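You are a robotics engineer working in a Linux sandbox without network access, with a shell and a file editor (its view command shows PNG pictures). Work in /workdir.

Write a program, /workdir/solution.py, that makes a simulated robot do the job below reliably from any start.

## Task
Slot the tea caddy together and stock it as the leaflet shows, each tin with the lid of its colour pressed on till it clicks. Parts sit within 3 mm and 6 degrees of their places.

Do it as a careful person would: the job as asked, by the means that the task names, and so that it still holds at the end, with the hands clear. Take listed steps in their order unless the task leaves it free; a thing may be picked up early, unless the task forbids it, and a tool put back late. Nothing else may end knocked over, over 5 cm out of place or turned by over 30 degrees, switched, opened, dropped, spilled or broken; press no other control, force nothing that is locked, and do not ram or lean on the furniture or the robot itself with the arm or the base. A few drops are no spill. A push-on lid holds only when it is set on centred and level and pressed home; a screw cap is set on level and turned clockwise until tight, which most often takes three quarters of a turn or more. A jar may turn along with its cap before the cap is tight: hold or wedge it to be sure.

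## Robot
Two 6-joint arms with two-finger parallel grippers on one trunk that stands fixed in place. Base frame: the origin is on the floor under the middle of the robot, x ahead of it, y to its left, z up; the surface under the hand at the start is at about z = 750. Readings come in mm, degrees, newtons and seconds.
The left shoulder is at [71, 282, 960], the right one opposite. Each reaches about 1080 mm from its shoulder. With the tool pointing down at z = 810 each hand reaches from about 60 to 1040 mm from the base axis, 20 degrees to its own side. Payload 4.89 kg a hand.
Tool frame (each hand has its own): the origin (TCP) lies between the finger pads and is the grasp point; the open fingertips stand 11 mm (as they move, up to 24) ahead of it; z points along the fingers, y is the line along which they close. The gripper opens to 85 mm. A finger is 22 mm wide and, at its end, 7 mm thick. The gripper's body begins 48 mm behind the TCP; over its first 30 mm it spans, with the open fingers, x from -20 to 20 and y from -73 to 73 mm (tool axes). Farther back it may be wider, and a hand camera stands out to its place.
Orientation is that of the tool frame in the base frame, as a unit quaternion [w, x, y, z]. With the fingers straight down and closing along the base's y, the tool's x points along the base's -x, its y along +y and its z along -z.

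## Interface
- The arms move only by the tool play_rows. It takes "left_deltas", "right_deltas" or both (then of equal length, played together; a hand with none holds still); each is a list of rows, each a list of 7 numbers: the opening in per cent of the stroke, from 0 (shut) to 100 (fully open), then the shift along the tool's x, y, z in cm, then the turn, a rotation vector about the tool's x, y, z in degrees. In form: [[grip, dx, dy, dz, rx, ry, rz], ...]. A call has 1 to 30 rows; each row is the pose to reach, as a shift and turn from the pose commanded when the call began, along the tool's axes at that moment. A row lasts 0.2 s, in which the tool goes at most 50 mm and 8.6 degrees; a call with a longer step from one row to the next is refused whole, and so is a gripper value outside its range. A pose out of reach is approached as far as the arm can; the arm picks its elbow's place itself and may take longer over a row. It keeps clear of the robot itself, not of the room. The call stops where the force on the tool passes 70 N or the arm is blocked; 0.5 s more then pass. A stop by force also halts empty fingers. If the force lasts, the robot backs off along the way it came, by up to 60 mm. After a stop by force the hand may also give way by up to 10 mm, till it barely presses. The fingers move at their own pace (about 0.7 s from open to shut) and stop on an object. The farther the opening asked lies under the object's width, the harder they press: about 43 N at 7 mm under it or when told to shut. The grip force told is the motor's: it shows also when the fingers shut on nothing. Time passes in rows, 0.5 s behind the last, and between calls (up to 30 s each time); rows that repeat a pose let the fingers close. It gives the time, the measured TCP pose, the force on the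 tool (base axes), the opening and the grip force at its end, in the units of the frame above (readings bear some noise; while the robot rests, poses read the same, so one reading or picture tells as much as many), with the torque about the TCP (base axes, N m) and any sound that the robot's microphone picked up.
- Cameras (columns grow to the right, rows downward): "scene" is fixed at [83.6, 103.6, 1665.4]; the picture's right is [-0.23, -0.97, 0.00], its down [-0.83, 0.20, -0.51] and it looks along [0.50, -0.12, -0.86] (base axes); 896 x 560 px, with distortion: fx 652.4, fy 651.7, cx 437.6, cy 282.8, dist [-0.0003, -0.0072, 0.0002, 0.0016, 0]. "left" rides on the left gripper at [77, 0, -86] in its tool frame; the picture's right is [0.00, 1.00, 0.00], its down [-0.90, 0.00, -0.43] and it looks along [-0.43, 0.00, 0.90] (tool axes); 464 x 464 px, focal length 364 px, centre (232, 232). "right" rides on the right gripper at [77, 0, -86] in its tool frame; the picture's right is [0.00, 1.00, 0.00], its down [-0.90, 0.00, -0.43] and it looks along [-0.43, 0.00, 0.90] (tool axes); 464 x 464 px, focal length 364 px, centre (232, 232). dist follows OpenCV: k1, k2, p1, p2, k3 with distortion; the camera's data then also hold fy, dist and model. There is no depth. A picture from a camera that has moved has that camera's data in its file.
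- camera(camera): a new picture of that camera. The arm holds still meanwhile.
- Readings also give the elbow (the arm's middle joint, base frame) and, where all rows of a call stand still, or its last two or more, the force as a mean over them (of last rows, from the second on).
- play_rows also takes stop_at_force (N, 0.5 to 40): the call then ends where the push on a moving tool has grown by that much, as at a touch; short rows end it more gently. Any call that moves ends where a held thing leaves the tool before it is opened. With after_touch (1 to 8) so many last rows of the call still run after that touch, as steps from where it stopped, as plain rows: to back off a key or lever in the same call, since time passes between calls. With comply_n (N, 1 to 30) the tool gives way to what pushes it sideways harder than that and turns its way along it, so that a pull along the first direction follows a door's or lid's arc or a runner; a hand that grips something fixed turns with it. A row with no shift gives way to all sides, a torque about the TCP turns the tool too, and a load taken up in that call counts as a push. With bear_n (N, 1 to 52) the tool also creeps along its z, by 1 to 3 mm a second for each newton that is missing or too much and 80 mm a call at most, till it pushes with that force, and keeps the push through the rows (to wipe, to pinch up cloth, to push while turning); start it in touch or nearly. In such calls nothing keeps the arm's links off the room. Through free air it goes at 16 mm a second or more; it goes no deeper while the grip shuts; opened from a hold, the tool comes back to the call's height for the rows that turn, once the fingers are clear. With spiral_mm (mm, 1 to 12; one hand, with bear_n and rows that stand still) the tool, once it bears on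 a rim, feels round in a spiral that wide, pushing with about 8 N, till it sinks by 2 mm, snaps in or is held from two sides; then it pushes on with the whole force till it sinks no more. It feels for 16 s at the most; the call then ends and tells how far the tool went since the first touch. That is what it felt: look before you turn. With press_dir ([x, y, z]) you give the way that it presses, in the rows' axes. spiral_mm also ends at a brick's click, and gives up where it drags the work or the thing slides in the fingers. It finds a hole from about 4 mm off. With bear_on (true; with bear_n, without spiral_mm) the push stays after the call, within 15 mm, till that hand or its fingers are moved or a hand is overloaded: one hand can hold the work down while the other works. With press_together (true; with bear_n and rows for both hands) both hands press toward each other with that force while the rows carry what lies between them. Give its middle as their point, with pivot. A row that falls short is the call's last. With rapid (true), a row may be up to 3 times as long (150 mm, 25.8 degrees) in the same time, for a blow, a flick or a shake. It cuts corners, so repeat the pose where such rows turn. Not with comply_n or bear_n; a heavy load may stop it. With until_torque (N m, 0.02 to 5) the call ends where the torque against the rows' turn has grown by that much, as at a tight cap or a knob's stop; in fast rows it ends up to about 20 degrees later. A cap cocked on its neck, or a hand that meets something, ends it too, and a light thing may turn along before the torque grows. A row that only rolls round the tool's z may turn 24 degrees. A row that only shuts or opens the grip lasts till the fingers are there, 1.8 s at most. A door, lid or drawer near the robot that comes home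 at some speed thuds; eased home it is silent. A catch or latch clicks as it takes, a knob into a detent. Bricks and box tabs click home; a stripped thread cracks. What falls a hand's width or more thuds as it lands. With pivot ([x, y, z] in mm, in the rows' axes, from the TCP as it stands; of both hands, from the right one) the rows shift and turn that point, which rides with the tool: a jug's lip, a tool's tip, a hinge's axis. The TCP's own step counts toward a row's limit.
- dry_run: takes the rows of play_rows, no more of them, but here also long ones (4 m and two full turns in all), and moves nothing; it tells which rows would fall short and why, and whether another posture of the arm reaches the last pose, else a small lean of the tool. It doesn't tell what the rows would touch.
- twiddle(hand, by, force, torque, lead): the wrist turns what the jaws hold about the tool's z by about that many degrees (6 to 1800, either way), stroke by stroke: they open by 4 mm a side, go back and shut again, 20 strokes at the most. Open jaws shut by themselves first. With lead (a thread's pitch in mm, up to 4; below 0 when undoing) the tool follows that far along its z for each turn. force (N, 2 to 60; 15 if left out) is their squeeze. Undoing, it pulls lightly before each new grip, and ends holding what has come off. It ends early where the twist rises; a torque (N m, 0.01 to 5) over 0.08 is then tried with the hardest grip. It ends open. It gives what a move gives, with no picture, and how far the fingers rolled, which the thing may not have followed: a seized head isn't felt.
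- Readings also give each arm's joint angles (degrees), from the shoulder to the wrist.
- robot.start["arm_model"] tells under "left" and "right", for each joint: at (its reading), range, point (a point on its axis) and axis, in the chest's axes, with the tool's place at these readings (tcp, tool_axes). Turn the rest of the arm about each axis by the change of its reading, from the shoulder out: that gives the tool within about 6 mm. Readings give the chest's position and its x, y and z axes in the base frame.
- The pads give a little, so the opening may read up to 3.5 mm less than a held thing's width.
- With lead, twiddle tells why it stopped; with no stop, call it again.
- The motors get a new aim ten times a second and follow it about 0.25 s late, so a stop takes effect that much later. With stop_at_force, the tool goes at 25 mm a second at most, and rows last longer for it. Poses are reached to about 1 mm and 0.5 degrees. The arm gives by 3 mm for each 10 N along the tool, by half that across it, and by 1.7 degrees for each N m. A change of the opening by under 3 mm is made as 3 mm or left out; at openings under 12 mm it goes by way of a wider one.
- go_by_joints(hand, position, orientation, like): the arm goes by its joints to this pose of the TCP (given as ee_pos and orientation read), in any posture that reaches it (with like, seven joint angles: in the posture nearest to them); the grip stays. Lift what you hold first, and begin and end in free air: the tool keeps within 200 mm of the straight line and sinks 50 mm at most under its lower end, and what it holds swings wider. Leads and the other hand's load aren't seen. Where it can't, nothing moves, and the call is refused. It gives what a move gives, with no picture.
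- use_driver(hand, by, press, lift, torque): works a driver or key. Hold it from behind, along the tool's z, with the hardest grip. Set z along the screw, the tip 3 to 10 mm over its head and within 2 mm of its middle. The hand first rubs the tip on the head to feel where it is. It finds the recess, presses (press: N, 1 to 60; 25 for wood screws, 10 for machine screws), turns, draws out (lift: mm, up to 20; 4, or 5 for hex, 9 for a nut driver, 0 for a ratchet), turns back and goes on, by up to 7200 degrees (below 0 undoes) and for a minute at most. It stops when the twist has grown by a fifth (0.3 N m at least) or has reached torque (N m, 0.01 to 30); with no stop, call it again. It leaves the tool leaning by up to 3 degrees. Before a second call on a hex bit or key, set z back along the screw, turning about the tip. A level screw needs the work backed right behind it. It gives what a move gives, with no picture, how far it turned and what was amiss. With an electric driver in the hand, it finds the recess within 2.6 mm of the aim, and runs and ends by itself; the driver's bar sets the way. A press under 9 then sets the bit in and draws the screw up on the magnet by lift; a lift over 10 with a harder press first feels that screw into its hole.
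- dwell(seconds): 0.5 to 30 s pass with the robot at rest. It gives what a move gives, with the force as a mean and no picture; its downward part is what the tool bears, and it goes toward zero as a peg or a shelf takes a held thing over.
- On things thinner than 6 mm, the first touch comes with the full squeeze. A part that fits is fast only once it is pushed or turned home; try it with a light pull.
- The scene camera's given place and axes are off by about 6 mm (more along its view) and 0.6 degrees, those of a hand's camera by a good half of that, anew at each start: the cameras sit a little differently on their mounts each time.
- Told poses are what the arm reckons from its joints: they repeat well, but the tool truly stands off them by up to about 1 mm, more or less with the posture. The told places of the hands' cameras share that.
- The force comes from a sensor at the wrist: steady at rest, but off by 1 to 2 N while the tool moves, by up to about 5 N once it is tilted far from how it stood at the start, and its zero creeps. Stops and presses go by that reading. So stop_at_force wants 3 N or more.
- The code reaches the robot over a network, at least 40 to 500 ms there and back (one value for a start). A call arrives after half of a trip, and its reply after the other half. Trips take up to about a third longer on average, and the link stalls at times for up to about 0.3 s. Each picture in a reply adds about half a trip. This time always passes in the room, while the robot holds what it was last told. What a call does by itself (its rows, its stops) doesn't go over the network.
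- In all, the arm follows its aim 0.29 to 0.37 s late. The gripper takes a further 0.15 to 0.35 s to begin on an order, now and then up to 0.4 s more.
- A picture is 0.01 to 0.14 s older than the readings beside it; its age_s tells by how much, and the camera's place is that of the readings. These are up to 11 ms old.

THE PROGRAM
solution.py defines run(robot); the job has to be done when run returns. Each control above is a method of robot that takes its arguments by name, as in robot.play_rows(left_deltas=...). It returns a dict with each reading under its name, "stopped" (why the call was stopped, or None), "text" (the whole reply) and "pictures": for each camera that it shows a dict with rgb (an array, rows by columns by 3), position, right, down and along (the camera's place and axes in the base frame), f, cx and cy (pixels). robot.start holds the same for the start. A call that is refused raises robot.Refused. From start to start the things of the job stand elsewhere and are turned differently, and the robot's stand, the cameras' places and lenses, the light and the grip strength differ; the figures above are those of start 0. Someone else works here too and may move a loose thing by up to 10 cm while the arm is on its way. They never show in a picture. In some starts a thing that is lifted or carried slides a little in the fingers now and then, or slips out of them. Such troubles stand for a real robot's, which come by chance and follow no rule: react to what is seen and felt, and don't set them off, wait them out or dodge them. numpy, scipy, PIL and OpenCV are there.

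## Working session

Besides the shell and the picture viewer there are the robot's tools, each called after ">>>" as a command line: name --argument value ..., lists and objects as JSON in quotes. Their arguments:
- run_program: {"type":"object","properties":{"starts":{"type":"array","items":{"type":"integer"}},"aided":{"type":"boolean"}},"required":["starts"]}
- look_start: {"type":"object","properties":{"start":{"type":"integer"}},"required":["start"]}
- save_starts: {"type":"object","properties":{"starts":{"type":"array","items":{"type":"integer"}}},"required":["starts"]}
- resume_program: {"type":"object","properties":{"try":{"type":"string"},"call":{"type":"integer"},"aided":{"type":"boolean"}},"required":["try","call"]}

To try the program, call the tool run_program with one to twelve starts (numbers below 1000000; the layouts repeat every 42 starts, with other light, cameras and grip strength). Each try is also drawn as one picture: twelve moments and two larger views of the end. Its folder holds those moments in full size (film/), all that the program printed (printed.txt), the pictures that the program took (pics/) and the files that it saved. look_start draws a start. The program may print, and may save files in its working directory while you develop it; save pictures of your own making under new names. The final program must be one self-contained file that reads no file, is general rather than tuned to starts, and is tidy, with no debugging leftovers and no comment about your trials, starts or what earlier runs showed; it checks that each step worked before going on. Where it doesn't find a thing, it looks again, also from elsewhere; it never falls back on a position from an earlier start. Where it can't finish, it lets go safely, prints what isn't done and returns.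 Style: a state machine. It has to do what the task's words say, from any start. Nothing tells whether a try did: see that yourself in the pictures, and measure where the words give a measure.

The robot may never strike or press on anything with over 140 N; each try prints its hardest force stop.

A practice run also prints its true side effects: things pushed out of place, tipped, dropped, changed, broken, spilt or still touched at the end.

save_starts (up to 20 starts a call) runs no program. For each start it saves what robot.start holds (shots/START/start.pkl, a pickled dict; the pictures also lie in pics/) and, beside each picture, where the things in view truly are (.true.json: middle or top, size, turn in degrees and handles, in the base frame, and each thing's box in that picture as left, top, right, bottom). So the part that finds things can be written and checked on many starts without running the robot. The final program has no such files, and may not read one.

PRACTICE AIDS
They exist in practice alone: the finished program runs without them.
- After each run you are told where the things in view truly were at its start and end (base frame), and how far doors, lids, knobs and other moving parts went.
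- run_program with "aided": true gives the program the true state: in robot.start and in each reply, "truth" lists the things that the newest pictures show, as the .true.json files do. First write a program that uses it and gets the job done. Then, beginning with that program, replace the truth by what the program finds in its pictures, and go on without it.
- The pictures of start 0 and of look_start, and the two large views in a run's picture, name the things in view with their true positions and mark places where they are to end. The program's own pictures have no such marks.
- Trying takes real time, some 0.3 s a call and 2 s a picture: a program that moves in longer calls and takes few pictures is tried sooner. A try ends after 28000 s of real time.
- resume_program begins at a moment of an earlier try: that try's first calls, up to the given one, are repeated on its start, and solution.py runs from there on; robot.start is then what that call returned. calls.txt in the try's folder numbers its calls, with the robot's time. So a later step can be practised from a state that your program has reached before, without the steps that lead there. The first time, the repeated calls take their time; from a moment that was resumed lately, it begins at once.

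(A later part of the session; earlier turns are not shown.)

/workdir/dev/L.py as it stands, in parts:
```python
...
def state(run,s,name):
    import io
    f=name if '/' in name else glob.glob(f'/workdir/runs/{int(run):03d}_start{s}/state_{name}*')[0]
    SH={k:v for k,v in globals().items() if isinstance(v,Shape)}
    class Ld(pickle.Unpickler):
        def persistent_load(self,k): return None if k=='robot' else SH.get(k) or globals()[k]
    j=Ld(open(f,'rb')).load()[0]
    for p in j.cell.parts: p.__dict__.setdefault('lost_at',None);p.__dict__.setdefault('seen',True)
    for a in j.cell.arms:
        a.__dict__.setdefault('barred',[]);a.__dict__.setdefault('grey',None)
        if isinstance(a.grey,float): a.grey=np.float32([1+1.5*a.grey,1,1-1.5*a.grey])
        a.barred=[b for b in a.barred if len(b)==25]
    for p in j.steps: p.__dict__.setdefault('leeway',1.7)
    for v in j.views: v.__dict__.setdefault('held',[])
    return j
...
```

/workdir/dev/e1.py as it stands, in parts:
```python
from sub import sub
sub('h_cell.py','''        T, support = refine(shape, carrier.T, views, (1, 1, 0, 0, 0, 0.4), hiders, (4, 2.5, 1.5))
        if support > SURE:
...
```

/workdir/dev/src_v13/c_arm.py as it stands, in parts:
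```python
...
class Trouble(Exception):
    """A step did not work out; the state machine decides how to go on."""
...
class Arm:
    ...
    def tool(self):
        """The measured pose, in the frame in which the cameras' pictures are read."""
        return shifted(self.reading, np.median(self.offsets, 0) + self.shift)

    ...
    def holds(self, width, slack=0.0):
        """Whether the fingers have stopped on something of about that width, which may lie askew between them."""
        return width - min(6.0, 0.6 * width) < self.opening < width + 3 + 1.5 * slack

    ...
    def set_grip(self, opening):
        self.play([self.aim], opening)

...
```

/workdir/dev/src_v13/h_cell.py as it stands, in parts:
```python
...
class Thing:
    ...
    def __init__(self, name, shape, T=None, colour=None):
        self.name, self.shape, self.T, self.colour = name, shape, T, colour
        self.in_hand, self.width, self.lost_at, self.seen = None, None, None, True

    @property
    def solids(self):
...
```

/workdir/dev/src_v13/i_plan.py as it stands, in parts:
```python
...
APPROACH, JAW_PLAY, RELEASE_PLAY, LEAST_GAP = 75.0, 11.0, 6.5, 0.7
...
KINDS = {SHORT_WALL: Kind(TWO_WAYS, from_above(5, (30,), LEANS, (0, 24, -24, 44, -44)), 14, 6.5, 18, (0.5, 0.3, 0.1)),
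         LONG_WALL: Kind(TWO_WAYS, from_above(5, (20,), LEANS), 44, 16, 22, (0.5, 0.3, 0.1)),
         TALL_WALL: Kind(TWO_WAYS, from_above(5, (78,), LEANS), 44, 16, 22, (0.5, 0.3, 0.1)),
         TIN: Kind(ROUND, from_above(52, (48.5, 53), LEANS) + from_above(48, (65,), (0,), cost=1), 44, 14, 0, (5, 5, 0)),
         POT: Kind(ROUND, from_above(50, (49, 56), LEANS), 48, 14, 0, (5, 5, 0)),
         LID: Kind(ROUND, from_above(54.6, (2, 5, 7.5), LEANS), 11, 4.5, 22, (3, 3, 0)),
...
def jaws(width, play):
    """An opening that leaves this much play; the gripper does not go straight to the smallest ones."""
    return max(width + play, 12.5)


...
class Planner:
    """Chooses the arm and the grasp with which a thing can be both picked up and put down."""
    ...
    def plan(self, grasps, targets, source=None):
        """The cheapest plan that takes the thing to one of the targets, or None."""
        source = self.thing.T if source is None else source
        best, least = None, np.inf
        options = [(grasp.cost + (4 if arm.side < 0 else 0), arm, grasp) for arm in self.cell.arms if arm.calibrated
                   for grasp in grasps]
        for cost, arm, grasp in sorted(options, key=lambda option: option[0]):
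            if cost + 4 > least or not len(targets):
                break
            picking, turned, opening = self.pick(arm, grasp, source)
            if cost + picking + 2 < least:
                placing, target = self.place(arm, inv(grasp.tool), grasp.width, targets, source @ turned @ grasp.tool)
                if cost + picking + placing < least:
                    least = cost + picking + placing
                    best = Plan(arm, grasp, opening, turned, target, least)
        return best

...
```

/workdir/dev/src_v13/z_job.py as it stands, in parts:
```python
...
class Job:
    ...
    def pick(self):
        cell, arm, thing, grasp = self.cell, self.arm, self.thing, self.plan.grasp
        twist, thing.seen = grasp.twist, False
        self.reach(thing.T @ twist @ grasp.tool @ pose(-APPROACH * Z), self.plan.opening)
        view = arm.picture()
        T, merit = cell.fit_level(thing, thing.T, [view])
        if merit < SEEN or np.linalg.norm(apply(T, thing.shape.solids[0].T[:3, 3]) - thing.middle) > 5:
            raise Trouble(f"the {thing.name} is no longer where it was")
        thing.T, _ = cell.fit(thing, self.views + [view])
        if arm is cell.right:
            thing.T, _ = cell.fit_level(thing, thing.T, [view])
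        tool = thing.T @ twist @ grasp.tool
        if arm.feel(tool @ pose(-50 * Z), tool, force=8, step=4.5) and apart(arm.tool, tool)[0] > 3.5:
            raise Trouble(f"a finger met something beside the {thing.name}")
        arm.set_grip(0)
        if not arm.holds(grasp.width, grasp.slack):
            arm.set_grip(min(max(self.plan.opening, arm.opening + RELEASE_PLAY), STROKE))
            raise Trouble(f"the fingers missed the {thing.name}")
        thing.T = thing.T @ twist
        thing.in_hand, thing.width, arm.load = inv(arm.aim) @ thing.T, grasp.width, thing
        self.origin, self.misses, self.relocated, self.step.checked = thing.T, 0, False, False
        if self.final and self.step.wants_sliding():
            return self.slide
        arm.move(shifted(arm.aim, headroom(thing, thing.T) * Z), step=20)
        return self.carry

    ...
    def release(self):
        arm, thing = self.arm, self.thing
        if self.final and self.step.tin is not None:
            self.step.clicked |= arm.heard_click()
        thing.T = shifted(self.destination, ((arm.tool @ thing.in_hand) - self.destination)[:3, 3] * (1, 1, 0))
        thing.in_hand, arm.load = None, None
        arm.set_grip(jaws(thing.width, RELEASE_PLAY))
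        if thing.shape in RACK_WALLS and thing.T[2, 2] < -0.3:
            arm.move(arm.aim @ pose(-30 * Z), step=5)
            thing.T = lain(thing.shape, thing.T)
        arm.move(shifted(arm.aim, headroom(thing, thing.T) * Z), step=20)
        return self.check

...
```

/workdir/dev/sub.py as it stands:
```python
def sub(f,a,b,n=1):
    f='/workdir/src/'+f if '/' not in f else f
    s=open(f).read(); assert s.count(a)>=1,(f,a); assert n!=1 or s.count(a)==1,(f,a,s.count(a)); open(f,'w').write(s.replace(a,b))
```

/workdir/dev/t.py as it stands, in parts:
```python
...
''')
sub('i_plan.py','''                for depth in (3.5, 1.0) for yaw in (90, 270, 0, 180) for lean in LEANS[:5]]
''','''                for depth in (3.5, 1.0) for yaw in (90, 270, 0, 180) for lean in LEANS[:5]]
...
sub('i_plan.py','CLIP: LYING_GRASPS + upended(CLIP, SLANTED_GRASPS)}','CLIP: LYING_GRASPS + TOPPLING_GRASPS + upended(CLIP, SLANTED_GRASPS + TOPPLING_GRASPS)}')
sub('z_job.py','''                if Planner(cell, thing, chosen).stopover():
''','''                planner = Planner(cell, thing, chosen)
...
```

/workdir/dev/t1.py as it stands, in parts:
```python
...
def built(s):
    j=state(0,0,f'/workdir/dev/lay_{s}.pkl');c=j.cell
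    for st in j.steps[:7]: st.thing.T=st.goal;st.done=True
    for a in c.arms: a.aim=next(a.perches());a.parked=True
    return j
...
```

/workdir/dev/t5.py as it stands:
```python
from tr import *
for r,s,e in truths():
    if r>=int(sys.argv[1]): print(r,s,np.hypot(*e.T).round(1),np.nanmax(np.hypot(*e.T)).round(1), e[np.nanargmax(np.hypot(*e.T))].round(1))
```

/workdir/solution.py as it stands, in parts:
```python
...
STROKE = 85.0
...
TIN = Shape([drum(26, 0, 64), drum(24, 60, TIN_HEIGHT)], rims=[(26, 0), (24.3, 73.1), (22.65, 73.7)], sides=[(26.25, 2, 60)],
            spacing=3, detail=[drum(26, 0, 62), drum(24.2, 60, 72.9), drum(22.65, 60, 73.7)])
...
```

```bash
cd /workdir/dev; cat > t2.py <<'E'
from sub import sub
sub('c_arm.py','''self.opening < width + 3 + 1.5 * slack''','''self.opening < width + max(3.0, 0.12 * width) + 1.5 * slack''')
sub('z_job.py','''        arm.set_grip(jaws(thing.width, RELEASE_PLAY))
''','''        arm.set_grip(jaws(max(thing.width, arm.opening), RELEASE_PLAY))
''')
sub('h_cell.py','''        self.in_hand, self.width, self.lost_at, self.seen = None, None, None, True
''','''        self.in_hand, self.width, self.lost_at, self.seen = None, None, None, True
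        self.failed_grasps = []
''')
sub('z_job.py','''> 3.5:
            raise Trouble(f"a finger met''','''> 3.5:
            thing.failed_grasps.append(grasp)
            raise Trouble(f"a finger met''')
sub('z_job.py','''arm.opening + RELEASE_PLAY), STROKE))
''','''arm.opening + RELEASE_PLAY), STROKE))
            thing.failed_grasps.append(grasp)
''')
sub('i_plan.py','''        options = [(grasp.cost + (4 if arm.side < 0 else 0), arm, grasp) for arm in self.cell.arms if arm.calibrated
                   for grasp in grasps]
''','''        options = [(grasp.cost + 4 * (arm.side < 0) + 3 * sum(grasp is failed for failed in self.thing.failed_grasps), arm, grasp)
                   for arm in self.cell.arms if arm.calibrated for grasp in grasps]
''')
E
python t2.py; sed -i "s/p.__dict__.setdefault('seen',True)/p.__dict__.setdefault('seen',True);p.__dict__.setdefault('failed_grasps',[])/" L.py; cat > t4.py <<'E'
from t1 import *
j=built(301);c=j.cell
for st in j.steps[:12]: st.thing.T=st.goal;st.done=True
st=j.steps[12];t=st.thing
for k in range(4):
    p=Planner(c,t).plan(KINDS[TIN].grasps,[st.aim]);print(p.arm.hand,p.grasp.width,p.opening,p.grasp.tool[:3,3],p.grasp.tool[:3,2],p.cost);t.failed_grasps.append(p.grasp)
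E
python t4.py; cd ..; ./build.sh; awk 'length>130' solution.py; grep -n "opening" runs/048_start270/trace.txt | awk -F: '$2=="left_opening"{print $3}' | sort -n | awk '$1>40 && $1<56' | uniq -c | tr '\n' ';'; diff -r src dev/src_v13
```

```text
left 48 59.0 [-0.   0.  86.4] [ 0.  0. -1.] 6.758998359091111
left 48 59.0 [-0.   0.  86.4] [ 0.  0. -1.] 9.75899835909111
left 52 63.0 [-9.7  0.  71.9] [ 0.47  0.   -0.88] 10.930089854221382
left 52 63.0 [ 9.7  0.  71.9] [-0.47  0.   -0.88] 11.970262208999024
      3  46.4;      6  47.2;      9  49.6;      9  50.0;      6  50.8;      2  51.2;      6  52.0;      1  54.0;     17  54.4;diff -r src/c_arm.py dev/src_v13/c_arm.py
256c256
<         return width - min(6.0, 0.6 * width) < self.opening < width + max(3.0, 0.12 * width) + 1.5 * slack
---
>         return width - min(6.0, 0.6 * width) < self.opening < width + 3 + 1.5 * slack
diff -r src/h_cell.py dev/src_v13/h_cell.py
17d16
<         self.failed_grasps = []
diff -r src/i_plan.py dev/src_v13/i_plan.py
189,190c189,190
<         options = [(grasp.cost + 4 * (arm.side < 0) + 3 * sum(grasp is failed for failed in self.thing.failed_grasps), arm, grasp)
<                    for arm in self.cell.arms if arm.calibrated for grasp in grasps]
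---
>         options = [(grasp.cost + (4 if arm.side < 0 else 0), arm, grasp) for arm in self.cell.arms if arm.calibrated
>                    for grasp in grasps]
diff -r src/z_job.py dev/src_v13/z_job.py
336d335
<             thing.failed_grasps.append(grasp)
341d339
<             thing.failed_grasps.append(grasp)
447c445
<         arm.set_grip(jaws(max(thing.width, arm.opening), RELEASE_PLAY))
---
>         arm.set_grip(jaws(thing.width, RELEASE_PLAY))
```

```bash
cd /workdir/dev; cat >> truth.txt <<'E'
51 80 655 64 604 109 553 154 502 198 534 79 578 132 624 183 550 202 602 158 652 112 503 150 483 124 556 106 534 80 608 61
51 82 582 -15 534 33 486 81 437 129 462 9 509 57 558 106 486 129 535 81 582 33 438 81 413 57 487 33 462 9 533 -15
51 122 656 64 605 109 554 154 502 199 535 80 579 132 624 183 551 202 602 157 653 112 505 152 483 126 557 106 534 81 608 61
51 124 581 -16 533 32 484 80 436 128 461 8 509 56 556 104 x x 534 79 582 32 437 79 413 56 485 32 461 8 534 -16
51 294 511 24 467 76 424 129 381 181 393 59 445 102 498 145 430 177 472 123 516 72 376 134 349 112 420 80 393 59 463 28
51 295 591 -7 542 40 493 87 444 135 471 14 518 64 565 113 492 134 541 88 592 41 445 86 422 61 494 38 470 15 543 -9
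51 296 520 143 472 191 424 240 377 288 400 167 448 215 496 263 425 289 474 240 521 191 377 240 353 216 424 191 400 168 472 142
51 297 553 8 500 50 446 92 392 134 431 17 473 71 515 124 441 139 494 98 547 55 398 86 378 58 452 44 431 17 506 2
51 298 546 20 498 68 450 116 402 164 426 44 474 92 522 141 451 165 499 116 546 68 401 116 378 92 450 68 426 44 498 20
51 299 577 20 525 65 474 110 423 154 455 36 500 87 545 138 472 158 523 112 574 68 426 106 405 80 478 61 455 36 528 16
51 300 632 -4 585 45 539 95 492 144 513 23 562 69 612 116 541 143 588 93 633 43 490 97 467 72 537 47 512 23 584 -4
E
python t5.py 51; rm -rf src_v14; cp -r ../src src_v14
```

```text
51 80 [0.5 1.5 0.2 2.  0.9 0.4 0.2 0.6] 2.0 [-1.2 -1.6]
51 82 [0.6 1.4 0.4 0.5 0.6 1.2 0.2 1. ] 1.4 [1.1 0.7]
51 122 [0.6 0.4 0.5 1.5 1.  0.1 0.8 0.3] 1.5 [-1.4  0.5]
51 124 [nan 1.9 1.2 1.  0.7 0.4 0.4 1.1] 1.9 [1.9 0.2]
51 294 [1.6 0.9 1.1 0.9 1.  0.9 0.1 0.5] 1.6 [0.4 1.5]
51 295 [1.4 0.4 1.7 0.3 0.9 1.2 0.7 1.1] 1.7 [1.3 1.1]
51 296 [1.6 1.9 0.9 0.9 1.  0.4 0.6 1.1] 1.9 [0.6 1.8]
51 297 [0.9 0.4 0.8 0.4 1.4 0.1 0.3 0.6] 1.4 [ 1.2 -0.6]
51 298 [1.4 1.  0.3 0.8 0.2 0.1 0.  0.2] 1.4 [0.3 1.4]
51 299 [1.1 1.1 0.6 0.4 1.3 0.8 0.1 1. ] 1.3 [1.3 0.2]
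51 300 [0.9 1.1 0.7 1.3 1.1 0.7 0.7 0.9] 1.3 [-1.3  0.2]
```

>>> run_program --starts '[343,302,317,318,319,320,321,322,323,324,325,385]'

```text
start 343: the program ran to its end; ended at 1402 s after 533 calls; force stops 0; side effects: none; picture: runs/053_start343/film.png
truly, at the start (base frame, mm): caddy base middle [494.0, -71.0, 760.0], turned -41.0 degrees; short wall middle [679.0, 85.0, 785.0], turned 45.0 degrees; short wall middle [703.0, 61.0, 785.0], turned 45.0 degrees; short wall middle [727.0, 37.0, 785.0], turned 45.0 degrees; short wall middle [751.0, 13.0, 785.0], turned 45.0 degrees; long wall middle [655.0, 109.0, 780.0], turned 45.0 degrees; long wall middle [631.0, 133.0, 780.0], turned 45.0 degrees; tall wall middle [607.0, 157.0, 810.0], turned 45.0 degrees; green tea tin middle [760.0, -244.0, 793.0], turned -45.0 degrees; red tea tin middle [968.0, -73.0, 787.0], turned 22.0 degrees; yellow tea tin middle [711.0, -98.0, 792.0], turned -140.0 degrees; white pot middle [960.0, -233.0, 794.0], turned 140.0 degrees; white name clip middle [607.0, -353.0, 755.0], turned 121.0 degrees; brown pot middle [845.0, -228.0, 800.0], turned -44.0 degrees; brown name clip middle [774.0, -384.0, 766.0], turned 148.0 degrees; blue pot middle [864.0, -142.0, 794.0], turned 58.0 degrees
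truly, at the end (base frame, mm): caddy base middle [494.0, -71.0, 760.0], turned -41.0 degrees; short wall middle [571.0, -137.0, 787.0], turned 49.0 degrees; short wall middle [519.0, -93.0, 787.0], turned 49.0 degrees; short wall middle [468.0, -49.0, 787.0], turned 49.0 degrees; short wall middle [416.0, -4.0, 787.0], turned 49.0 degrees; long wall middle [449.0, -122.0, 792.0], turned 139.0 degrees; long wall middle [493.0, -71.0, 792.0], turned 139.0 degrees; tall wall middle [538.0, -19.0, 823.0], turned 139.0 degrees; green tea tin middle [466.0, -1.0, 807.0], turned -141.0 degrees; red tea tin middle [517.0, -45.0, 807.0], turned 114.0 degrees; yellow tea tin middle [569.0, -90.0, 807.0], turned 134.0 degrees; white pot middle [420.0, -52.0, 814.0], turned -156.0 degrees; white name clip middle [398.0, -79.0, 807.0], turned 140.0 degrees; brown pot middle [472.0, -97.0, 814.0], turned -79.0 degrees; brown name clip middle [448.0, -122.0, 807.0], turned 139.0 degrees; blue pot middle [523.0, -141.0, 814.0], turned 16.0 degrees
The caddy is put together and stocked.

start 302: the program ran to its end; ended at 968 s after 465 calls; force stops 0; side effects: none; picture: runs/053_start302/film.png
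truly, at the start (base frame, mm): caddy base middle [452.0, 100.0, 760.0], turned -45.0 degrees; short wall middle [649.0, 265.0, 785.0], turned 41.0 degrees; short wall middle [671.0, 239.0, 785.0], turned 41.0 degrees; short wall middle [694.0, 213.0, 785.0], turned 41.0 degrees; short wall middle [716.0, 188.0, 785.0], turned 41.0 degrees; long wall middle [627.0, 290.0, 780.0], turned 41.0 degrees; long wall middle [604.0, 316.0, 780.0], turned 41.0 degrees; tall wall middle [582.0, 342.0, 810.0], turned 41.0 degrees; green tea tin middle [725.0, -67.0, 793.0], turned -45.0 degrees; red tea tin middle [757.0, -240.0, 791.0], turned -37.0 degrees; yellow tea tin middle [522.0, -137.0, 790.0], turned -36.0 degrees; white pot middle [839.0, -177.0, 797.0], turned -92.0 degrees; white name clip middle [922.0, -24.0, 760.0], turned -153.0 degrees; brown pot middle [980.0, 51.0, 794.0], turned -141.0 degrees; brown name clip middle [906.0, 170.0, 760.0], turned 37.0 degrees; blue pot middle [828.0, 180.0, 794.0], turned 27.0 degrees
truly, at the end (base frame, mm): caddy base middle [453.0, 101.0, 760.0], turned -45.0 degrees; short wall middle [525.0, 29.0, 787.0], turned 45.0 degrees; short wall middle [476.0, 76.0, 787.0], turned 45.0 degrees; short wall middle [428.0, 124.0, 787.0], turned 45.0 degrees; short wall middle [380.0, 172.0, 787.0], turned 45.0 degrees; long wall middle [405.0, 52.0, 792.0], turned -45.0 degrees; long wall middle [452.0, 101.0, 792.0], turned -45.0 degrees; tall wall middle [500.0, 149.0, 822.0], turned -45.0 degrees; red tea tin middle [477.0, 124.0, 807.0], turned 68.0 degrees; yellow tea tin middle [525.0, 76.0, 807.0], turned -51.0 degrees; white pot middle [380.0, 123.0, 814.0], turned -15.0 degrees; white name clip middle [357.0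, 99.0, 807.0], turned -45.0 degrees; brown pot middle [429.0, 75.0, 814.0], turned -50.0 degrees; brown name clip middle [405.0, 52.0, 807.0], turned -45.0 degrees; blue pot middle [477.0, 29.0, 814.0], turned 42.0 degrees; green tin lid middle [429.0, 172.0, 843.0], turned 59.0 degrees
The caddy is put together and stocked.

start 317: the program ran to its end; ended at 1218 s after 529 calls; force stops 0; side effects: none; picture: runs/053_start317/film.png
truly, at the start (base frame, mm): caddy base middle [532.0, 40.0, 760.0], turned -40.0 degrees; short wall middle [714.0, 191.0, 785.0], turned 45.0 degrees; short wall middle [738.0, 167.0, 785.0], turned 45.0 degrees; short wall middle [762.0, 143.0, 785.0], turned 45.0 degrees; short wall middle [786.0, 119.0, 785.0], turned 45.0 degrees; long wall middle [690.0, 215.0, 780.0], turned 45.0 degrees; long wall middle [666.0, 239.0, 780.0], turned 45.0 degrees; tall wall middle [642.0, 263.0, 810.0], turned 45.0 degrees; green tea tin middle [795.0, -138.0, 793.0], turned -45.0 degrees; red tea tin middle [811.0, -228.0, 793.0], turned -123.0 degrees; yellow tea tin middle [990.0, -2.0, 787.0], turned -100.0 degrees; white pot middle [921.0, -95.0, 800.0], turned -167.0 degrees; white name clip middle [547.0, -156.0, 760.0], turned 140.0 degrees; brown pot middle [899.0, 88.0, 794.0], turned -134.0 degrees; brown name clip middle [640.0, -250.0, 755.0], turned 132.0 degrees; blue pot middle [781.0, -15.0, 800.0], turned 172.0 degrees
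truly, at the end (base frame, mm): caddy base middle [531.0, 40.0, 760.0], turned -40.0 degrees; short wall middle [610.0, -26.0, 787.0], turned 50.0 degrees; short wall middle [557.0, 18.0, 787.0], turned 50.0 degrees; short wall middle [505.0, 61.0, 787.0], turned 50.0 degrees; short wall middle [453.0, 105.0, 787.0], turned 50.0 degrees; long wall middle [488.0, -13.0, 792.0], turned 140.0 degrees; long wall middle [532.0, 39.0, 792.0], turned -40.0 degrees; tall wall middle [575.0, 91.0, 822.0], turned -40.0 degrees; green tea tin middle [503.0, 109.0, 807.0], turned 4.0 degrees; red tea tin middle [554.0, 66.0, 807.0], turned 2.0 degrees; yellow tea tin middle [606.0, 22.0, 807.0], turned -1.0 degrees; white pot middle [458.0, 57.0, 814.0], turned -132.0 degrees; white name clip middle [436.0, 30.0, 807.0], turned 140.0 degrees; brown pot middle [511.0, 13.0, 814.0], turned -84.0 degrees; brown name clip middle [488.0, -14.0, 807.0], turned -40.0 degrees; blue pot middle [562.0, -30.0, 814.0], turned -167.0 degrees
The caddy is put together and stocked.

start 318: the program ran to its end; ended at 1110 s after 507 calls; force stops 0; side effects: none; picture: runs/053_start318/film.png
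truly, at the start (base frame, mm): caddy base middle [445.0, 24.0, 760.0], turned -47.0 degrees; short wall middle [643.0, 191.0, 785.0], turned 45.0 degrees; short wall middle [668.0, 167.0, 785.0], turned 45.0 degrees; short wall middle [692.0, 143.0, 785.0], turned 45.0 degrees; short wall middle [716.0, 119.0, 785.0], turned 45.0 degrees; long wall middle [619.0, 215.0, 780.0], turned 45.0 degrees; long wall middle [595.0, 239.0, 780.0], turned 45.0 degrees; tall wall middle [571.0, 263.0, 810.0], turned 45.0 degrees; green tea tin middle [713.0, -132.0, 793.0], turned -45.0 degrees; red tea tin middle [925.0, -25.0, 787.0], turned 63.0 degrees; yellow tea tin middle [848.0, 83.0, 787.0], turned -46.0 degrees; white pot middle [948.0, -131.0, 794.0], turned 123.0 degrees; white name clip middle [704.0, -270.0, 766.0], turned -119.0 degrees; brown pot middle [668.0, -32.0, 800.0], turned 131.0 degrees; brown name clip middle [831.0, -64.0, 764.0], turned -150.0 degrees; blue pot middle [768.0, 21.0, 794.0], turned 129.0 degrees
truly, at the end (base frame, mm): caddy base middle [445.0, 23.0, 760.0], turned -47.0 degrees; short wall middle [514.0, -51.0, 787.0], turned 43.0 degrees; short wall middle [468.0, -1.0, 787.0], turned 43.0 degrees; short wall middle [422.0, 49.0, 787.0], turned 43.0 degrees; short wall middle [376.0, 99.0, 787.0], turned 43.0 degrees; long wall middle [395.0, -23.0, 792.0], turned 133.0 degrees; long wall middle [445.0, 23.0, 792.0], turned 133.0 degrees; tall wall middle [495.0, 70.0, 822.0], turned 133.0 degrees; green tea tin middle [425.0, 96.0, 807.0], turned -48.0 degrees; red tea tin middle [471.0, 47.0, 807.0], turned 136.0 degrees; yellow tea tin middle [518.0, -4.0, 807.0], turned -77.0 degrees; white pot middle [374.0, 50.0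, 814.0], turned -179.0 degrees; white name clip middle [349.0, 26.0, 807.0], turned -47.0 degrees; brown pot middle [420.0, -1.0, 814.0], turned 174.0 degrees; brown name clip middle [394.0, -22.0, 807.0], turned 133.0 degrees; blue pot middle [466.0, -50.0, 814.0], turned 127.0 degrees
The caddy is put together and stocked.

start 319: the program ran to its end; ended at 884 s after 391 calls; force stops 0; side effects: none; picture: runs/053_start319/film.png
truly, at the start (base frame, mm): caddy base middle [491.0, -47.0, 760.0], turned -43.0 degrees; short wall middle [643.0, 120.0, 785.0], turned 45.0 degrees; short wall middle [668.0, 96.0, 785.0], turned 45.0 degrees; short wall middle [692.0, 72.0, 785.0], turned 45.0 degrees; short wall middle [716.0, 48.0, 785.0], turned 45.0 degrees; long wall middle [619.0, 144.0, 780.0], turned 45.0 degrees; long wall middle [595.0, 168.0, 780.0], turned 45.0 degrees; tall wall middle [571.0, 192.0, 810.0], turned 45.0 degrees; green tea tin middle [725.0, -209.0, 793.0], turned -45.0 degrees; red tea tin middle [832.0, 44.0, 787.0], turned -26.0 degrees; yellow tea tin middle [589.0, -332.0, 791.0], turned -91.0 degrees; white pot middle [871.0, -57.0, 794.0], turned 28.0 degrees; white name clip middle [709.0, -281.0, 766.0], turned -74.0 degrees; brown pot middle [951.0, -183.0, 794.0], turned -6.0 degrees; brown name clip middle [459.0, -216.0, 760.0], turned 46.0 degrees; blue pot middle [842.0, -196.0, 800.0], turned 29.0 degrees
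truly, at the end (base frame, mm): caddy base middle [489.0, -48.0, 760.0], turned -43.0 degrees; short wall middle [564.0, -118.0, 787.0], turned 47.0 degrees; short wall middle [514.0, -72.0, 787.0], turned 47.0 degrees; short wall middle [464.0, -26.0, 787.0], turned 47.0 degrees; short wall middle [414.0, 20.0, 787.0], turned 47.0 degrees; long wall middle [443.0, -99.0, 792.0], turned -43.0 degrees; long wall middle [625.0, 139.0, 780.0], turned 45.0 degrees; tall wall middle [548.0, 215.0, 810.0], turned 45.0 degrees; green tea tin middle [725.0, -209.0, 793.0], turned -45.0 degrees; red tea tin middle [832.0, 44.0, 787.0], turned -26.0 degrees; yellow tea tin middle [589.0, -332.0, 791.0], turned -91.0 degrees; white pot middle [871.0, -57.0, 794.0], turned 28.0 degrees; white name clip middle [709.0, -281.0, 766.0], turned -74.0 degrees; brown pot middle [951.0, -183.0, 794.0], turned -6.0 degrees; brown name clip middle [459.0, -216.0, 760.0], turned 46.0 degrees; blue pot middle [842.0, -196.0, 800.0], turned 29.0 degrees
Not done: long wall, tall wall, white name clip, brown name clip, blue name clip, green tin, red tin, yellow tin, green lid, red lid, yellow lid, white pot, brown pot, blue pot (the long wall is no longer where it was).

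start 320: the program ran to its end; ended at 1020 s after 463 calls; force stops 0; side effects: none; picture: runs/053_start320/film.png
truly, at the start (base frame, mm): caddy base middle [514.0, 161.0, 760.0], turned -42.0 degrees; short wall middle [714.0, 332.0, 785.0], turned 45.0 degrees; short wall middle [738.0, 308.0, 785.0], turned 45.0 degrees; short wall middle [762.0, 284.0, 785.0], turned 45.0 degrees; short wall middle [786.0, 260.0, 785.0], turned 45.0 degrees; long wall middle [690.0, 356.0, 780.0], turned 45.0 degrees; long wall middle [666.0, 380.0, 780.0], turned 45.0 degrees; tall wall middle [642.0, 404.0, 810.0], turned 45.0 degrees; green tea tin middle [795.0, 4.0, 793.0], turned -45.0 degrees; red tea tin middle [893.0, -79.0, 793.0], turned 138.0 degrees; yellow tea tin middle [860.0, -146.0, 790.0], turned 136.0 degrees; white pot middle [986.0, 8.0, 798.0], turned 171.0 degrees; white name clip middle [784.0, -213.0, 764.0], turned -67.0 degrees; brown pot middle [907.0, 266.0, 794.0], turned -149.0 degrees; brown name clip middle [721.0, -199.0, 755.0], turned 172.0 degrees; blue pot middle [796.0, 124.0, 800.0], turned -45.0 degrees
truly, at the end (base frame, mm): caddy base middle [515.0, 161.0, 760.0], turned -42.0 degrees; short wall middle [591.0, 93.0, 787.0], turned 48.0 degrees; short wall middle [540.0, 138.0, 787.0], turned 48.0 degrees; short wall middle [490.0, 184.0, 787.0], turned 48.0 degrees; short wall middle [439.0, 229.0, 787.0], turned 48.0 degrees; long wall middle [470.0, 110.0, 792.0], turned -42.0 degrees; long wall middle [515.0, 160.0, 792.0], turned -42.0 degrees; tall wall middle [560.0, 212.0, 822.0], turned -42.0 degrees; green tea tin middle [487.0, 231.0, 807.0], turned -41.0 degrees; red tea tin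 middle [539.0, 186.0, 807.0], turned -99.0 degrees; yellow tea tin middle [589.0, 140.0, 807.0], turned -99.0 degrees; white pot middle [442.0, 180.0, 814.0], turned -170.0 degrees; white name clip middle [420.0, 155.0, 807.0], turned -42.0 degrees; brown pot middle [493.0, 136.0, 814.0], turned -160.0 degrees; brown name clip middle [470.0, 110.0, 807.0], turned -42.0 degrees; blue pot middle [543.0, 90.0, 814.0], turned -41.0 degrees
The caddy is put together and stocked.

start 321: the program ran to its end; ended at 1098 s after 466 calls; force stops 0; side effects: none; picture: runs/053_start321/film.png
truly, at the start (base frame, mm): caddy base middle [500.0, 136.0, 760.0], turned -49.0 degrees; short wall middle [679.0, 297.0, 785.0], turned 45.0 degrees; short wall middle [703.0, 273.0, 785.0], turned 45.0 degrees; short wall middle [727.0, 249.0, 785.0], turned 45.0 degrees; short wall middle [751.0, 225.0, 785.0], turned 45.0 degrees; long wall middle [655.0, 321.0, 780.0], turned 45.0 degrees; long wall middle [631.0, 345.0, 780.0], turned 45.0 degrees; tall wall middle [607.0, 369.0, 810.0], turned 45.0 degrees; green tea tin middle [760.0, -32.0, 793.0], turned -45.0 degrees; red tea tin middle [872.0, -163.0, 787.0], turned -114.0 degrees; yellow tea tin middle [700.0, 28.0, 793.0], turned -45.0 degrees; white pot middle [942.0, 122.0, 794.0], turned 47.0 degrees; white name clip middle [945.0, -94.0, 760.0], turned 173.0 degrees; brown pot middle [890.0, 181.0, 794.0], turned -109.0 degrees; brown name clip middle [781.0, 163.0, 760.0], turned 159.0 degrees; blue pot middle [861.0, -25.0, 800.0], turned -65.0 degrees
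truly, at the end (base frame, mm): caddy base middle [500.0, 139.0, 760.0], turned -51.0 degrees; short wall middle [565.0, 60.0, 787.0], turned 39.0 degrees; short wall middle [522.0, 113.0, 787.0], turned 39.0 degrees; short wall middle [479.0, 165.0, 787.0], turned 39.0 degrees; short wall middle [435.0, 218.0, 787.0], turned 40.0 degrees; long wall middle [448.0, 96.0, 792.0], turned 129.0 degrees; long wall middle [500.0, 139.0, 792.0], turned 129.0 degrees; tall wall middle [553.0, 182.0, 822.0], turned 129.0 degrees; green tea tin middle [484.0, 213.0, 807.0], turned -51.0 degrees; red tea tin middle [526.0, 160.0, 807.0], turned -29.0 degrees; yellow tea tin middle [571.0, 108.0, 807.0], turned -81.0 degrees; white pot middle [431.0, 170.0, 814.0], turned 86.0 degrees; white name clip middle [404.0, 149.0, 807.0], turned 130.0 degrees; brown pot middle [474.0, 118.0, 814.0], turned -145.0 degrees; brown name clip middle [448.0, 96.0, 807.0], turned 129.0 degrees; blue pot middle [518.0, 65.0, 814.0], turned -71.0 degrees
The caddy is put together and stocked.

start 322: the program ran to its end; ended at 1429 s after 520 calls; force stops 0; side effects: none; picture: runs/053_start322/film.png
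truly, at the start (base frame, mm): caddy base middle [474.0, -50.0, 760.0], turned -45.0 degrees; short wall middle [643.0, 120.0, 785.0], turned 45.0 degrees; short wall middle [668.0, 96.0, 785.0], turned 45.0 degrees; short wall middle [692.0, 72.0, 785.0], turned 45.0 degrees; short wall middle [716.0, 48.0, 785.0], turned 45.0 degrees; long wall middle [619.0, 144.0, 780.0], turned 45.0 degrees; long wall middle [595.0, 168.0, 780.0], turned 45.0 degrees; tall wall middle [571.0, 192.0, 810.0], turned 45.0 degrees; green tea tin middle [716.0, -206.0, 793.0], turned -48.0 degrees; red tea tin middle [840.0, -304.0, 787.0], turned -103.0 degrees; yellow tea tin middle [769.0, -113.0, 793.0], turned -67.0 degrees; white pot middle [824.0, 24.0, 794.0], turned -153.0 degrees; white name clip middle [583.0, -335.0, 764.0], turned -147.0 degrees; brown pot middle [843.0, -169.0, 800.0], turned 40.0 degrees; brown name clip middle [527.0, -281.0, 755.0], turned -90.0 degrees; blue pot middle [749.0, -25.0, 797.0], turned 65.0 degrees
truly, at the end (base frame, mm): caddy base middle [473.0, -50.0, 760.0], turned -45.0 degrees; short wall middle [545.0, -122.0, 787.0], turned 45.0 degrees; short wall middle [497.0, -74.0, 787.0], turned 45.0 degrees; short wall middle [449.0, -26.0, 787.0], turned 45.0 degrees; short wall middle [401.0, 22.0, 787.0], turned 45.0 degrees; long wall middle [425.0, -98.0, 792.0], turned 135.0 degrees; long wall middle [473.0, -50.0, 792.0], turned 135.0 degrees; tall wall middle [521.0, -2.0, 822.0], turned 135.0 degrees; green tea tin middle [450.0, 21.0, 807.0], turned 57.0 degrees; red tea tin middle [499.0, -25.0, 807.0], turned 18.0 degrees; yellow tea tin middle [546.0, -75.0, 807.0], turned -22.0 degrees; white pot middle [402.0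, -26.0, 814.0], turned -153.0 degrees; white name clip middle [377.0, -50.0, 807.0], turned 135.0 degrees; brown pot middle [449.0, -75.0, 814.0], turned 85.0 degrees; brown name clip middle [424.0, -97.0, 807.0], turned 135.0 degrees; blue pot middle [498.0, -122.0, 814.0], turned 110.0 degrees
The caddy is put together and stocked.

start 323: the program ran to its end; ended at 1125 s after 458 calls; force stops 0; side effects: none; picture: runs/053_start323/film.png
truly, at the start (base frame, mm): caddy base middle [510.0, -8.0, 760.0], turned -41.0 degrees; short wall middle [683.0, 164.0, 785.0], turned 43.0 degrees; short wall middle [706.0, 138.0, 785.0], turned 43.0 degrees; short wall middle [729.0, 113.0, 785.0], turned 43.0 degrees; short wall middle [752.0, 88.0, 785.0], turned 43.0 degrees; long wall middle [660.0, 189.0, 780.0], turned 43.0 degrees; long wall middle [637.0, 214.0, 780.0], turned 43.0 degrees; tall wall middle [614.0, 239.0, 810.0], turned 43.0 degrees; green tea tin middle [745.0, -169.0, 793.0], turned -45.0 degrees; red tea tin middle [770.0, -408.0, 787.0], turned 82.0 degrees; yellow tea tin middle [924.0, 4.0, 787.0], turned 94.0 degrees; white pot middle [815.0, 34.0, 794.0], turned -175.0 degrees; white name clip middle [690.0, -375.0, 760.0], turned 131.0 degrees; brown pot middle [965.0, -94.0, 794.0], turned 77.0 degrees; brown name clip middle [581.0, -214.0, 770.0], turned -45.0 degrees; blue pot middle [842.0, -181.0, 800.0], turned -8.0 degrees
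truly, at the end (base frame, mm): caddy base middle [510.0, -8.0, 760.0], turned -41.0 degrees; short wall middle [587.0, -75.0, 787.0], turned 49.0 degrees; short wall middle [536.0, -30.0, 787.0], turned 49.0 degrees; short wall middle [485.0, 14.0, 787.0], turned 49.0 degrees; short wall middle [434.0, 59.0, 787.0], turned 49.0 degrees; long wall middle [466.0, -59.0, 792.0], turned -41.0 degrees; long wall middle [510.0, -9.0, 792.0], turned -41.0 degrees; tall wall middle [555.0, 43.0, 822.0], turned -41.0 degrees; green tea tin middle [482.0, 63.0, 807.0], turned -27.0 degrees; red tea tin middle [532.0, 16.0, 807.0], turned -155.0 degrees; yellow tea tin middle [585.0, -28.0, 807.0], turned 173.0 degrees; white pot middle [437.0, 11.0, 814.0], turned 173.0 degrees; white name clip middle [415.0, -15.0, 807.0], turned 139.0 degrees; brown pot middle [488.0, -34.0, 814.0], turned -175.0 degrees; brown name clip middle [465.0, -59.0, 807.0], turned -41.0 degrees; blue pot middle [538.0, -80.0, 814.0], turned 116.0 degrees
The caddy is put together and stocked.

start 324: the program ran to its end; ended at 1000 s after 411 calls; force stops 0; side effects: none; picture: runs/053_start324/film.png
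truly, at the start (base frame, mm): caddy base middle [445.0, 92.0, 760.0], turned -49.0 degrees; short wall middle [637.0, 258.0, 785.0], turned 40.0 degrees; short wall middle [659.0, 232.0, 785.0], turned 40.0 degrees; short wall middle [681.0, 206.0, 785.0], turned 40.0 degrees; short wall middle [703.0, 180.0, 785.0], turned 40.0 degrees; long wall middle [614.0, 284.0, 780.0], turned 40.0 degrees; long wall middle [592.0, 310.0, 780.0], turned 40.0 degrees; tall wall middle [570.0, 336.0, 810.0], turned 40.0 degrees; green tea tin middle [725.0, -67.0, 793.0], turned -45.0 degrees; red tea tin middle [929.0, 66.0, 787.0], turned -130.0 degrees; yellow tea tin middle [536.0, -148.0, 790.0], turned -55.0 degrees; white pot middle [585.0, -55.0, 800.0], turned 125.0 degrees; white name clip middle [754.0, -143.0, 766.0], turned -116.0 degrees; brown pot middle [836.0, 167.0, 794.0], turned 60.0 degrees; brown name clip middle [602.0, -214.0, 760.0], turned -97.0 degrees; blue pot middle [760.0, 85.0, 798.0], turned -148.0 degrees
truly, at the end (base frame, mm): caddy base middle [447.0, 93.0, 760.0], turned -49.0 degrees; short wall middle [515.0, 17.0, 787.0], turned 42.0 degrees; short wall middle [470.0, 68.0, 787.0], turned 42.0 degrees; short wall middle [425.0, 119.0, 787.0], turned 42.0 degrees; short wall middle [380.0, 170.0, 787.0], turned 42.0 degrees; long wall middle [397.0, 48.0, 792.0], turned -48.0 degrees; long wall middle [447.0, 94.0, 792.0], turned -48.0 degrees; tall wall middle [498.0, 138.0, 822.0], turned -48.0 degrees; green tea tin middle [428.0, 166.0, 807.0], turned -49.0 degrees; red tea tin middle [474.0, 115.0, 807.0], turned -88.0 degrees; yellow tea tin middle [518.0, 65.0, 807.0], turned -74.0 degrees; white pot middle [377.0, 121.0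, 814.0], turned 106.0 degrees; white name clip middle [352.0, 98.0, 807.0], turned -48.0 degrees; brown pot middle [422.0, 70.0, 814.0], turned 87.0 degrees; brown name clip middle [397.0, 48.0, 807.0], turned -48.0 degrees; blue pot middle [467.0, 20.0, 814.0], turned -121.0 degrees
The caddy is put together and stocked.

start 325: the program ran to its end; ended at 976 s after 422 calls; force stops 0; side effects: none; picture: runs/053_start325/film.png
truly, at the start (base frame, mm): caddy base middle [439.0, 135.0, 760.0], turned -41.0 degrees; short wall middle [608.0, 296.0, 785.0], turned 40.0 degrees; short wall middle [629.0, 269.0, 785.0], turned 40.0 degrees; short wall middle [651.0, 243.0, 785.0], turned 40.0 degrees; short wall middle [673.0, 217.0, 785.0], turned 40.0 degrees; long wall middle [586.0, 322.0, 780.0], turned 40.0 degrees; long wall middle [564.0, 348.0, 780.0], turned 40.0 degrees; tall wall middle [542.0, 374.0, 810.0], turned 40.0 degrees; green tea tin middle [689.0, -32.0, 793.0], turned -45.0 degrees; red tea tin middle [888.0, 136.0, 787.0], turned 63.0 degrees; yellow tea tin middle [762.0, 195.0, 787.0], turned -46.0 degrees; white pot middle [750.0, -100.0, 800.0], turned 143.0 degrees; white name clip middle [693.0, -233.0, 764.0], turned -65.0 degrees; brown pot middle [682.0, 84.0, 800.0], turned -79.0 degrees; brown name clip middle [649.0, -256.0, 760.0], turned -47.0 degrees; blue pot middle [803.0, -47.0, 800.0], turned -158.0 degrees
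truly, at the end (base frame, mm): caddy base middle [439.0, 136.0, 760.0], turned -41.0 degrees; short wall middle [517.0, 69.0, 787.0], turned 49.0 degrees; short wall middle [466.0, 114.0, 787.0], turned 49.0 degrees; short wall middle [414.0, 158.0, 787.0], turned 49.0 degrees; short wall middle [363.0, 203.0, 787.0], turned 49.0 degrees; long wall middle [396.0, 85.0, 792.0], turned -41.0 degrees; long wall middle [440.0, 136.0, 792.0], turned -41.0 degrees; tall wall middle [484.0, 187.0, 822.0], turned -41.0 degrees; green tea tin middle [411.0, 206.0, 807.0], turned -41.0 degrees; red tea tin middle [461.0, 162.0, 807.0], turned 67.0 degrees; yellow tea tin middle [514.0, 116.0, 807.0], turned -42.0 degrees; white pot middle [366.0, 155.0, 814.0], turned 133.0 degrees; white name clip middle [344.0, 129.0, 807.0], turned -41.0 degrees; brown pot middle [418.0, 111.0, 814.0], turned -45.0 degrees; brown name clip middle [395.0, 85.0, 807.0], turned -41.0 degrees; blue pot middle [469.0, 66.0, 814.0], turned -124.0 degrees
The caddy is put together and stocked.

start 385: the program ran to its end; ended at 1331 s after 567 calls; force stops 0; side effects: none; picture: runs/053_start385/film.png
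truly, at the start (base frame, mm): caddy base middle [494.0, -71.0, 760.0], turned -41.0 degrees; short wall middle [679.0, 85.0, 785.0], turned 45.0 degrees; short wall middle [703.0, 61.0, 785.0], turned 45.0 degrees; short wall middle [727.0, 37.0, 785.0], turned 45.0 degrees; short wall middle [751.0, 13.0, 785.0], turned 45.0 degrees; long wall middle [655.0, 109.0, 780.0], turned 45.0 degrees; long wall middle [631.0, 133.0, 780.0], turned 45.0 degrees; tall wall middle [607.0, 157.0, 810.0], turned 45.0 degrees; green tea tin middle [760.0, -244.0, 793.0], turned -45.0 degrees; red tea tin middle [968.0, -73.0, 787.0], turned 22.0 degrees; yellow tea tin middle [711.0, -98.0, 792.0], turned -140.0 degrees; white pot middle [960.0, -233.0, 794.0], turned 140.0 degrees; white name clip middle [607.0, -353.0, 755.0], turned 121.0 degrees; brown pot middle [845.0, -228.0, 800.0], turned -44.0 degrees; brown name clip middle [774.0, -384.0, 766.0], turned 148.0 degrees; blue pot middle [864.0, -142.0, 794.0], turned 58.0 degrees
truly, at the end (base frame, mm): caddy base middle [494.0, -71.0, 760.0], turned -40.0 degrees; short wall middle [468.0, -50.0, 787.0], turned 50.0 degrees; short wall middle [416.0, -6.0, 787.0], turned 50.0 degrees; short wall middle [572.0, -138.0, 787.0], turned 50.0 degrees; short wall middle [520.0, -94.0, 787.0], turned 50.0 degrees; long wall middle [450.0, -123.0, 792.0], turned 140.0 degrees; long wall middle [493.0, -72.0, 792.0], turned 140.0 degrees; tall wall middle [538.0, -20.0, 822.0], turned 140.0 degrees; green tea tin middle [464.0, -2.0, 807.0], turned -131.0 degrees; red tea tin middle [516.0, -46.0, 807.0], turned 132.0 degrees; yellow tea tin middle [568.0, -91.0, 807.0], turned 134.0 degrees; white pot middle [420.0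, -53.0, 814.0], turned -155.0 degrees; white name clip middle [398.0, -79.0, 807.0], turned -39.0 degrees; brown pot middle [472.0, -97.0, 814.0], turned -84.0 degrees; brown name clip middle [450.0, -124.0, 807.0], turned 140.0 degrees; blue pot middle [523.0, -142.0, 814.0], turned 17.0 degrees
The caddy is put together and stocked.
```

```bash
cd /workdir; ls; ls runs | tail -14; cat runs/053_start319/printed.txt; tail -30 runs/053_start319/calls.txt; tail -3 dev/truth.txt; ls runs/053_start319 runs/053_start319/pics | head -150
```

```text
build.sh
dev
pics
runs
shots
solution.py
src
start0
051_start80
051_start82
053_start302
053_start317
053_start318
053_start319
053_start320
053_start321
053_start322
053_start323
053_start324
053_start325
053_start343
053_start385
Not done: long wall, tall wall, white name clip, brown name clip, blue name clip, green tin, red tin, yellow tin, green lid, red lid, yellow lid, white pot, brown pot, blue pot (the long wall is no longer where it was).
362 825.7 s camera
363 828.2 s play_rows
364 828.4 s camera
365 834.2 s play_rows
366 834.4 s camera
367 836.0 s play_rows
368 839.3 s play_rows
369 843.5 s play_rows
370 843.8 s camera
371 846.1 s play_rows
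372 848.0 s play_rows
373 848.2 s camera
374 849.9 s play_rows
375 850.1 s camera
376 852.3 s play_rows
377 852.5 s camera
378 858.8 s play_rows
379 859.0 s camera
380 860.7 s play_rows
381 863.9 s play_rows
382 868.1 s play_rows
383 868.3 s camera
384 870.9 s play_rows
385 872.8 s play_rows
386 873.0 s camera
387 874.9 s play_rows
388 875.1 s camera
389 877.5 s play_rows
390 877.6 s camera
391 883.7 s play_rows
51 298 546 20 498 68 450 116 402 164 426 44 474 92 522 141 451 165 499 116 546 68 401 116 378 92 450 68 426 44 498 20
51 299 577 20 525 65 474 110 423 154 455 36 500 87 545 138 472 158 523 112 574 68 426 106 405 80 478 61 455 36 528 16
51 300 632 -4 585 45 539 95 492 144 513 23 562 69 612 116 541 143 588 93 633 43 490 97 467 72 537 47 512 23 584 -4
runs/053_start319:
calls.txt
film
film.png
pics
printed.txt
solution.py

runs/053_start319/pics:
000_left.json
000_left.png
000_right.json
000_right.png
000_scene.json
000_scene.png
001_scene.json
001_scene.png
003_left.json
003_left.png
006_left.json
006_left.png
010_left.json
010_left.png
012_left.json
012_left.png
015_left.json
015_left.png
017_left.json
017_left.png
020_left.json
020_left.png
022_left.json
022_left.png
025_left.json
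025_left.png
027_left.json
027_left.png
029_left.json
029_left.png
032_left.json
032_left.png
036_left.json
036_left.png
039_left.json
039_left.png
041_left.json
041_left.png
044_left.json
044_left.png
048_right.json
048_right.png
051_right.json
051_right.png
053_right.json
053_right.png
056_right.json
056_right.png
058_right.json
058_right.png
061_right.json
061_right.png
063_right.json
063_right.png
068_left.json
068_left.png
071_left.json
071_left.png
077_left.json
077_left.png
090_left.json
090_left.png
092_left.json
092_left.png
095_left.json
095_left.png
101_left.json
101_left.png
113_left.json
113_left.png
115_left.json
115_left.png
117_left.json
117_left.png
123_left.json
123_left.png
135_left.json
135_left.png
137_left.json
137_left.png
139_left.json
139_left.png
145_left.json
145_left.png
156_left.json
156_left.png
159_left.json
159_left.png
161_left.json
161_left.png
169_left.json
169_left.png
171_left.json
171_left.png
177_left.json
177_left.png
186_left.json
186_left.png
188_left.json
188_left.png
190_left.json
190_left.png
196_left.json
196_left.png
207_left.json
207_left.png
218_left.json
218_left.png
224_left.json
224_left.png
227_left.json
227_left.png
229_left.json
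229_left.png
232_left.json
232_left.png
234_left.json
234_left.png
237_left.json
237_left.png
239_left.json
239_left.png
241_left.json
241_left.png
243_left.json
243_left.png
246_left.json
246_left.png
248_left.json
248_left.png
250_left.json
250_left.png
253_left.json
253_left.png
255_left.json
255_left.png
260_left.json
260_left.png
269_left.json
269_left.png
272_left.json
```

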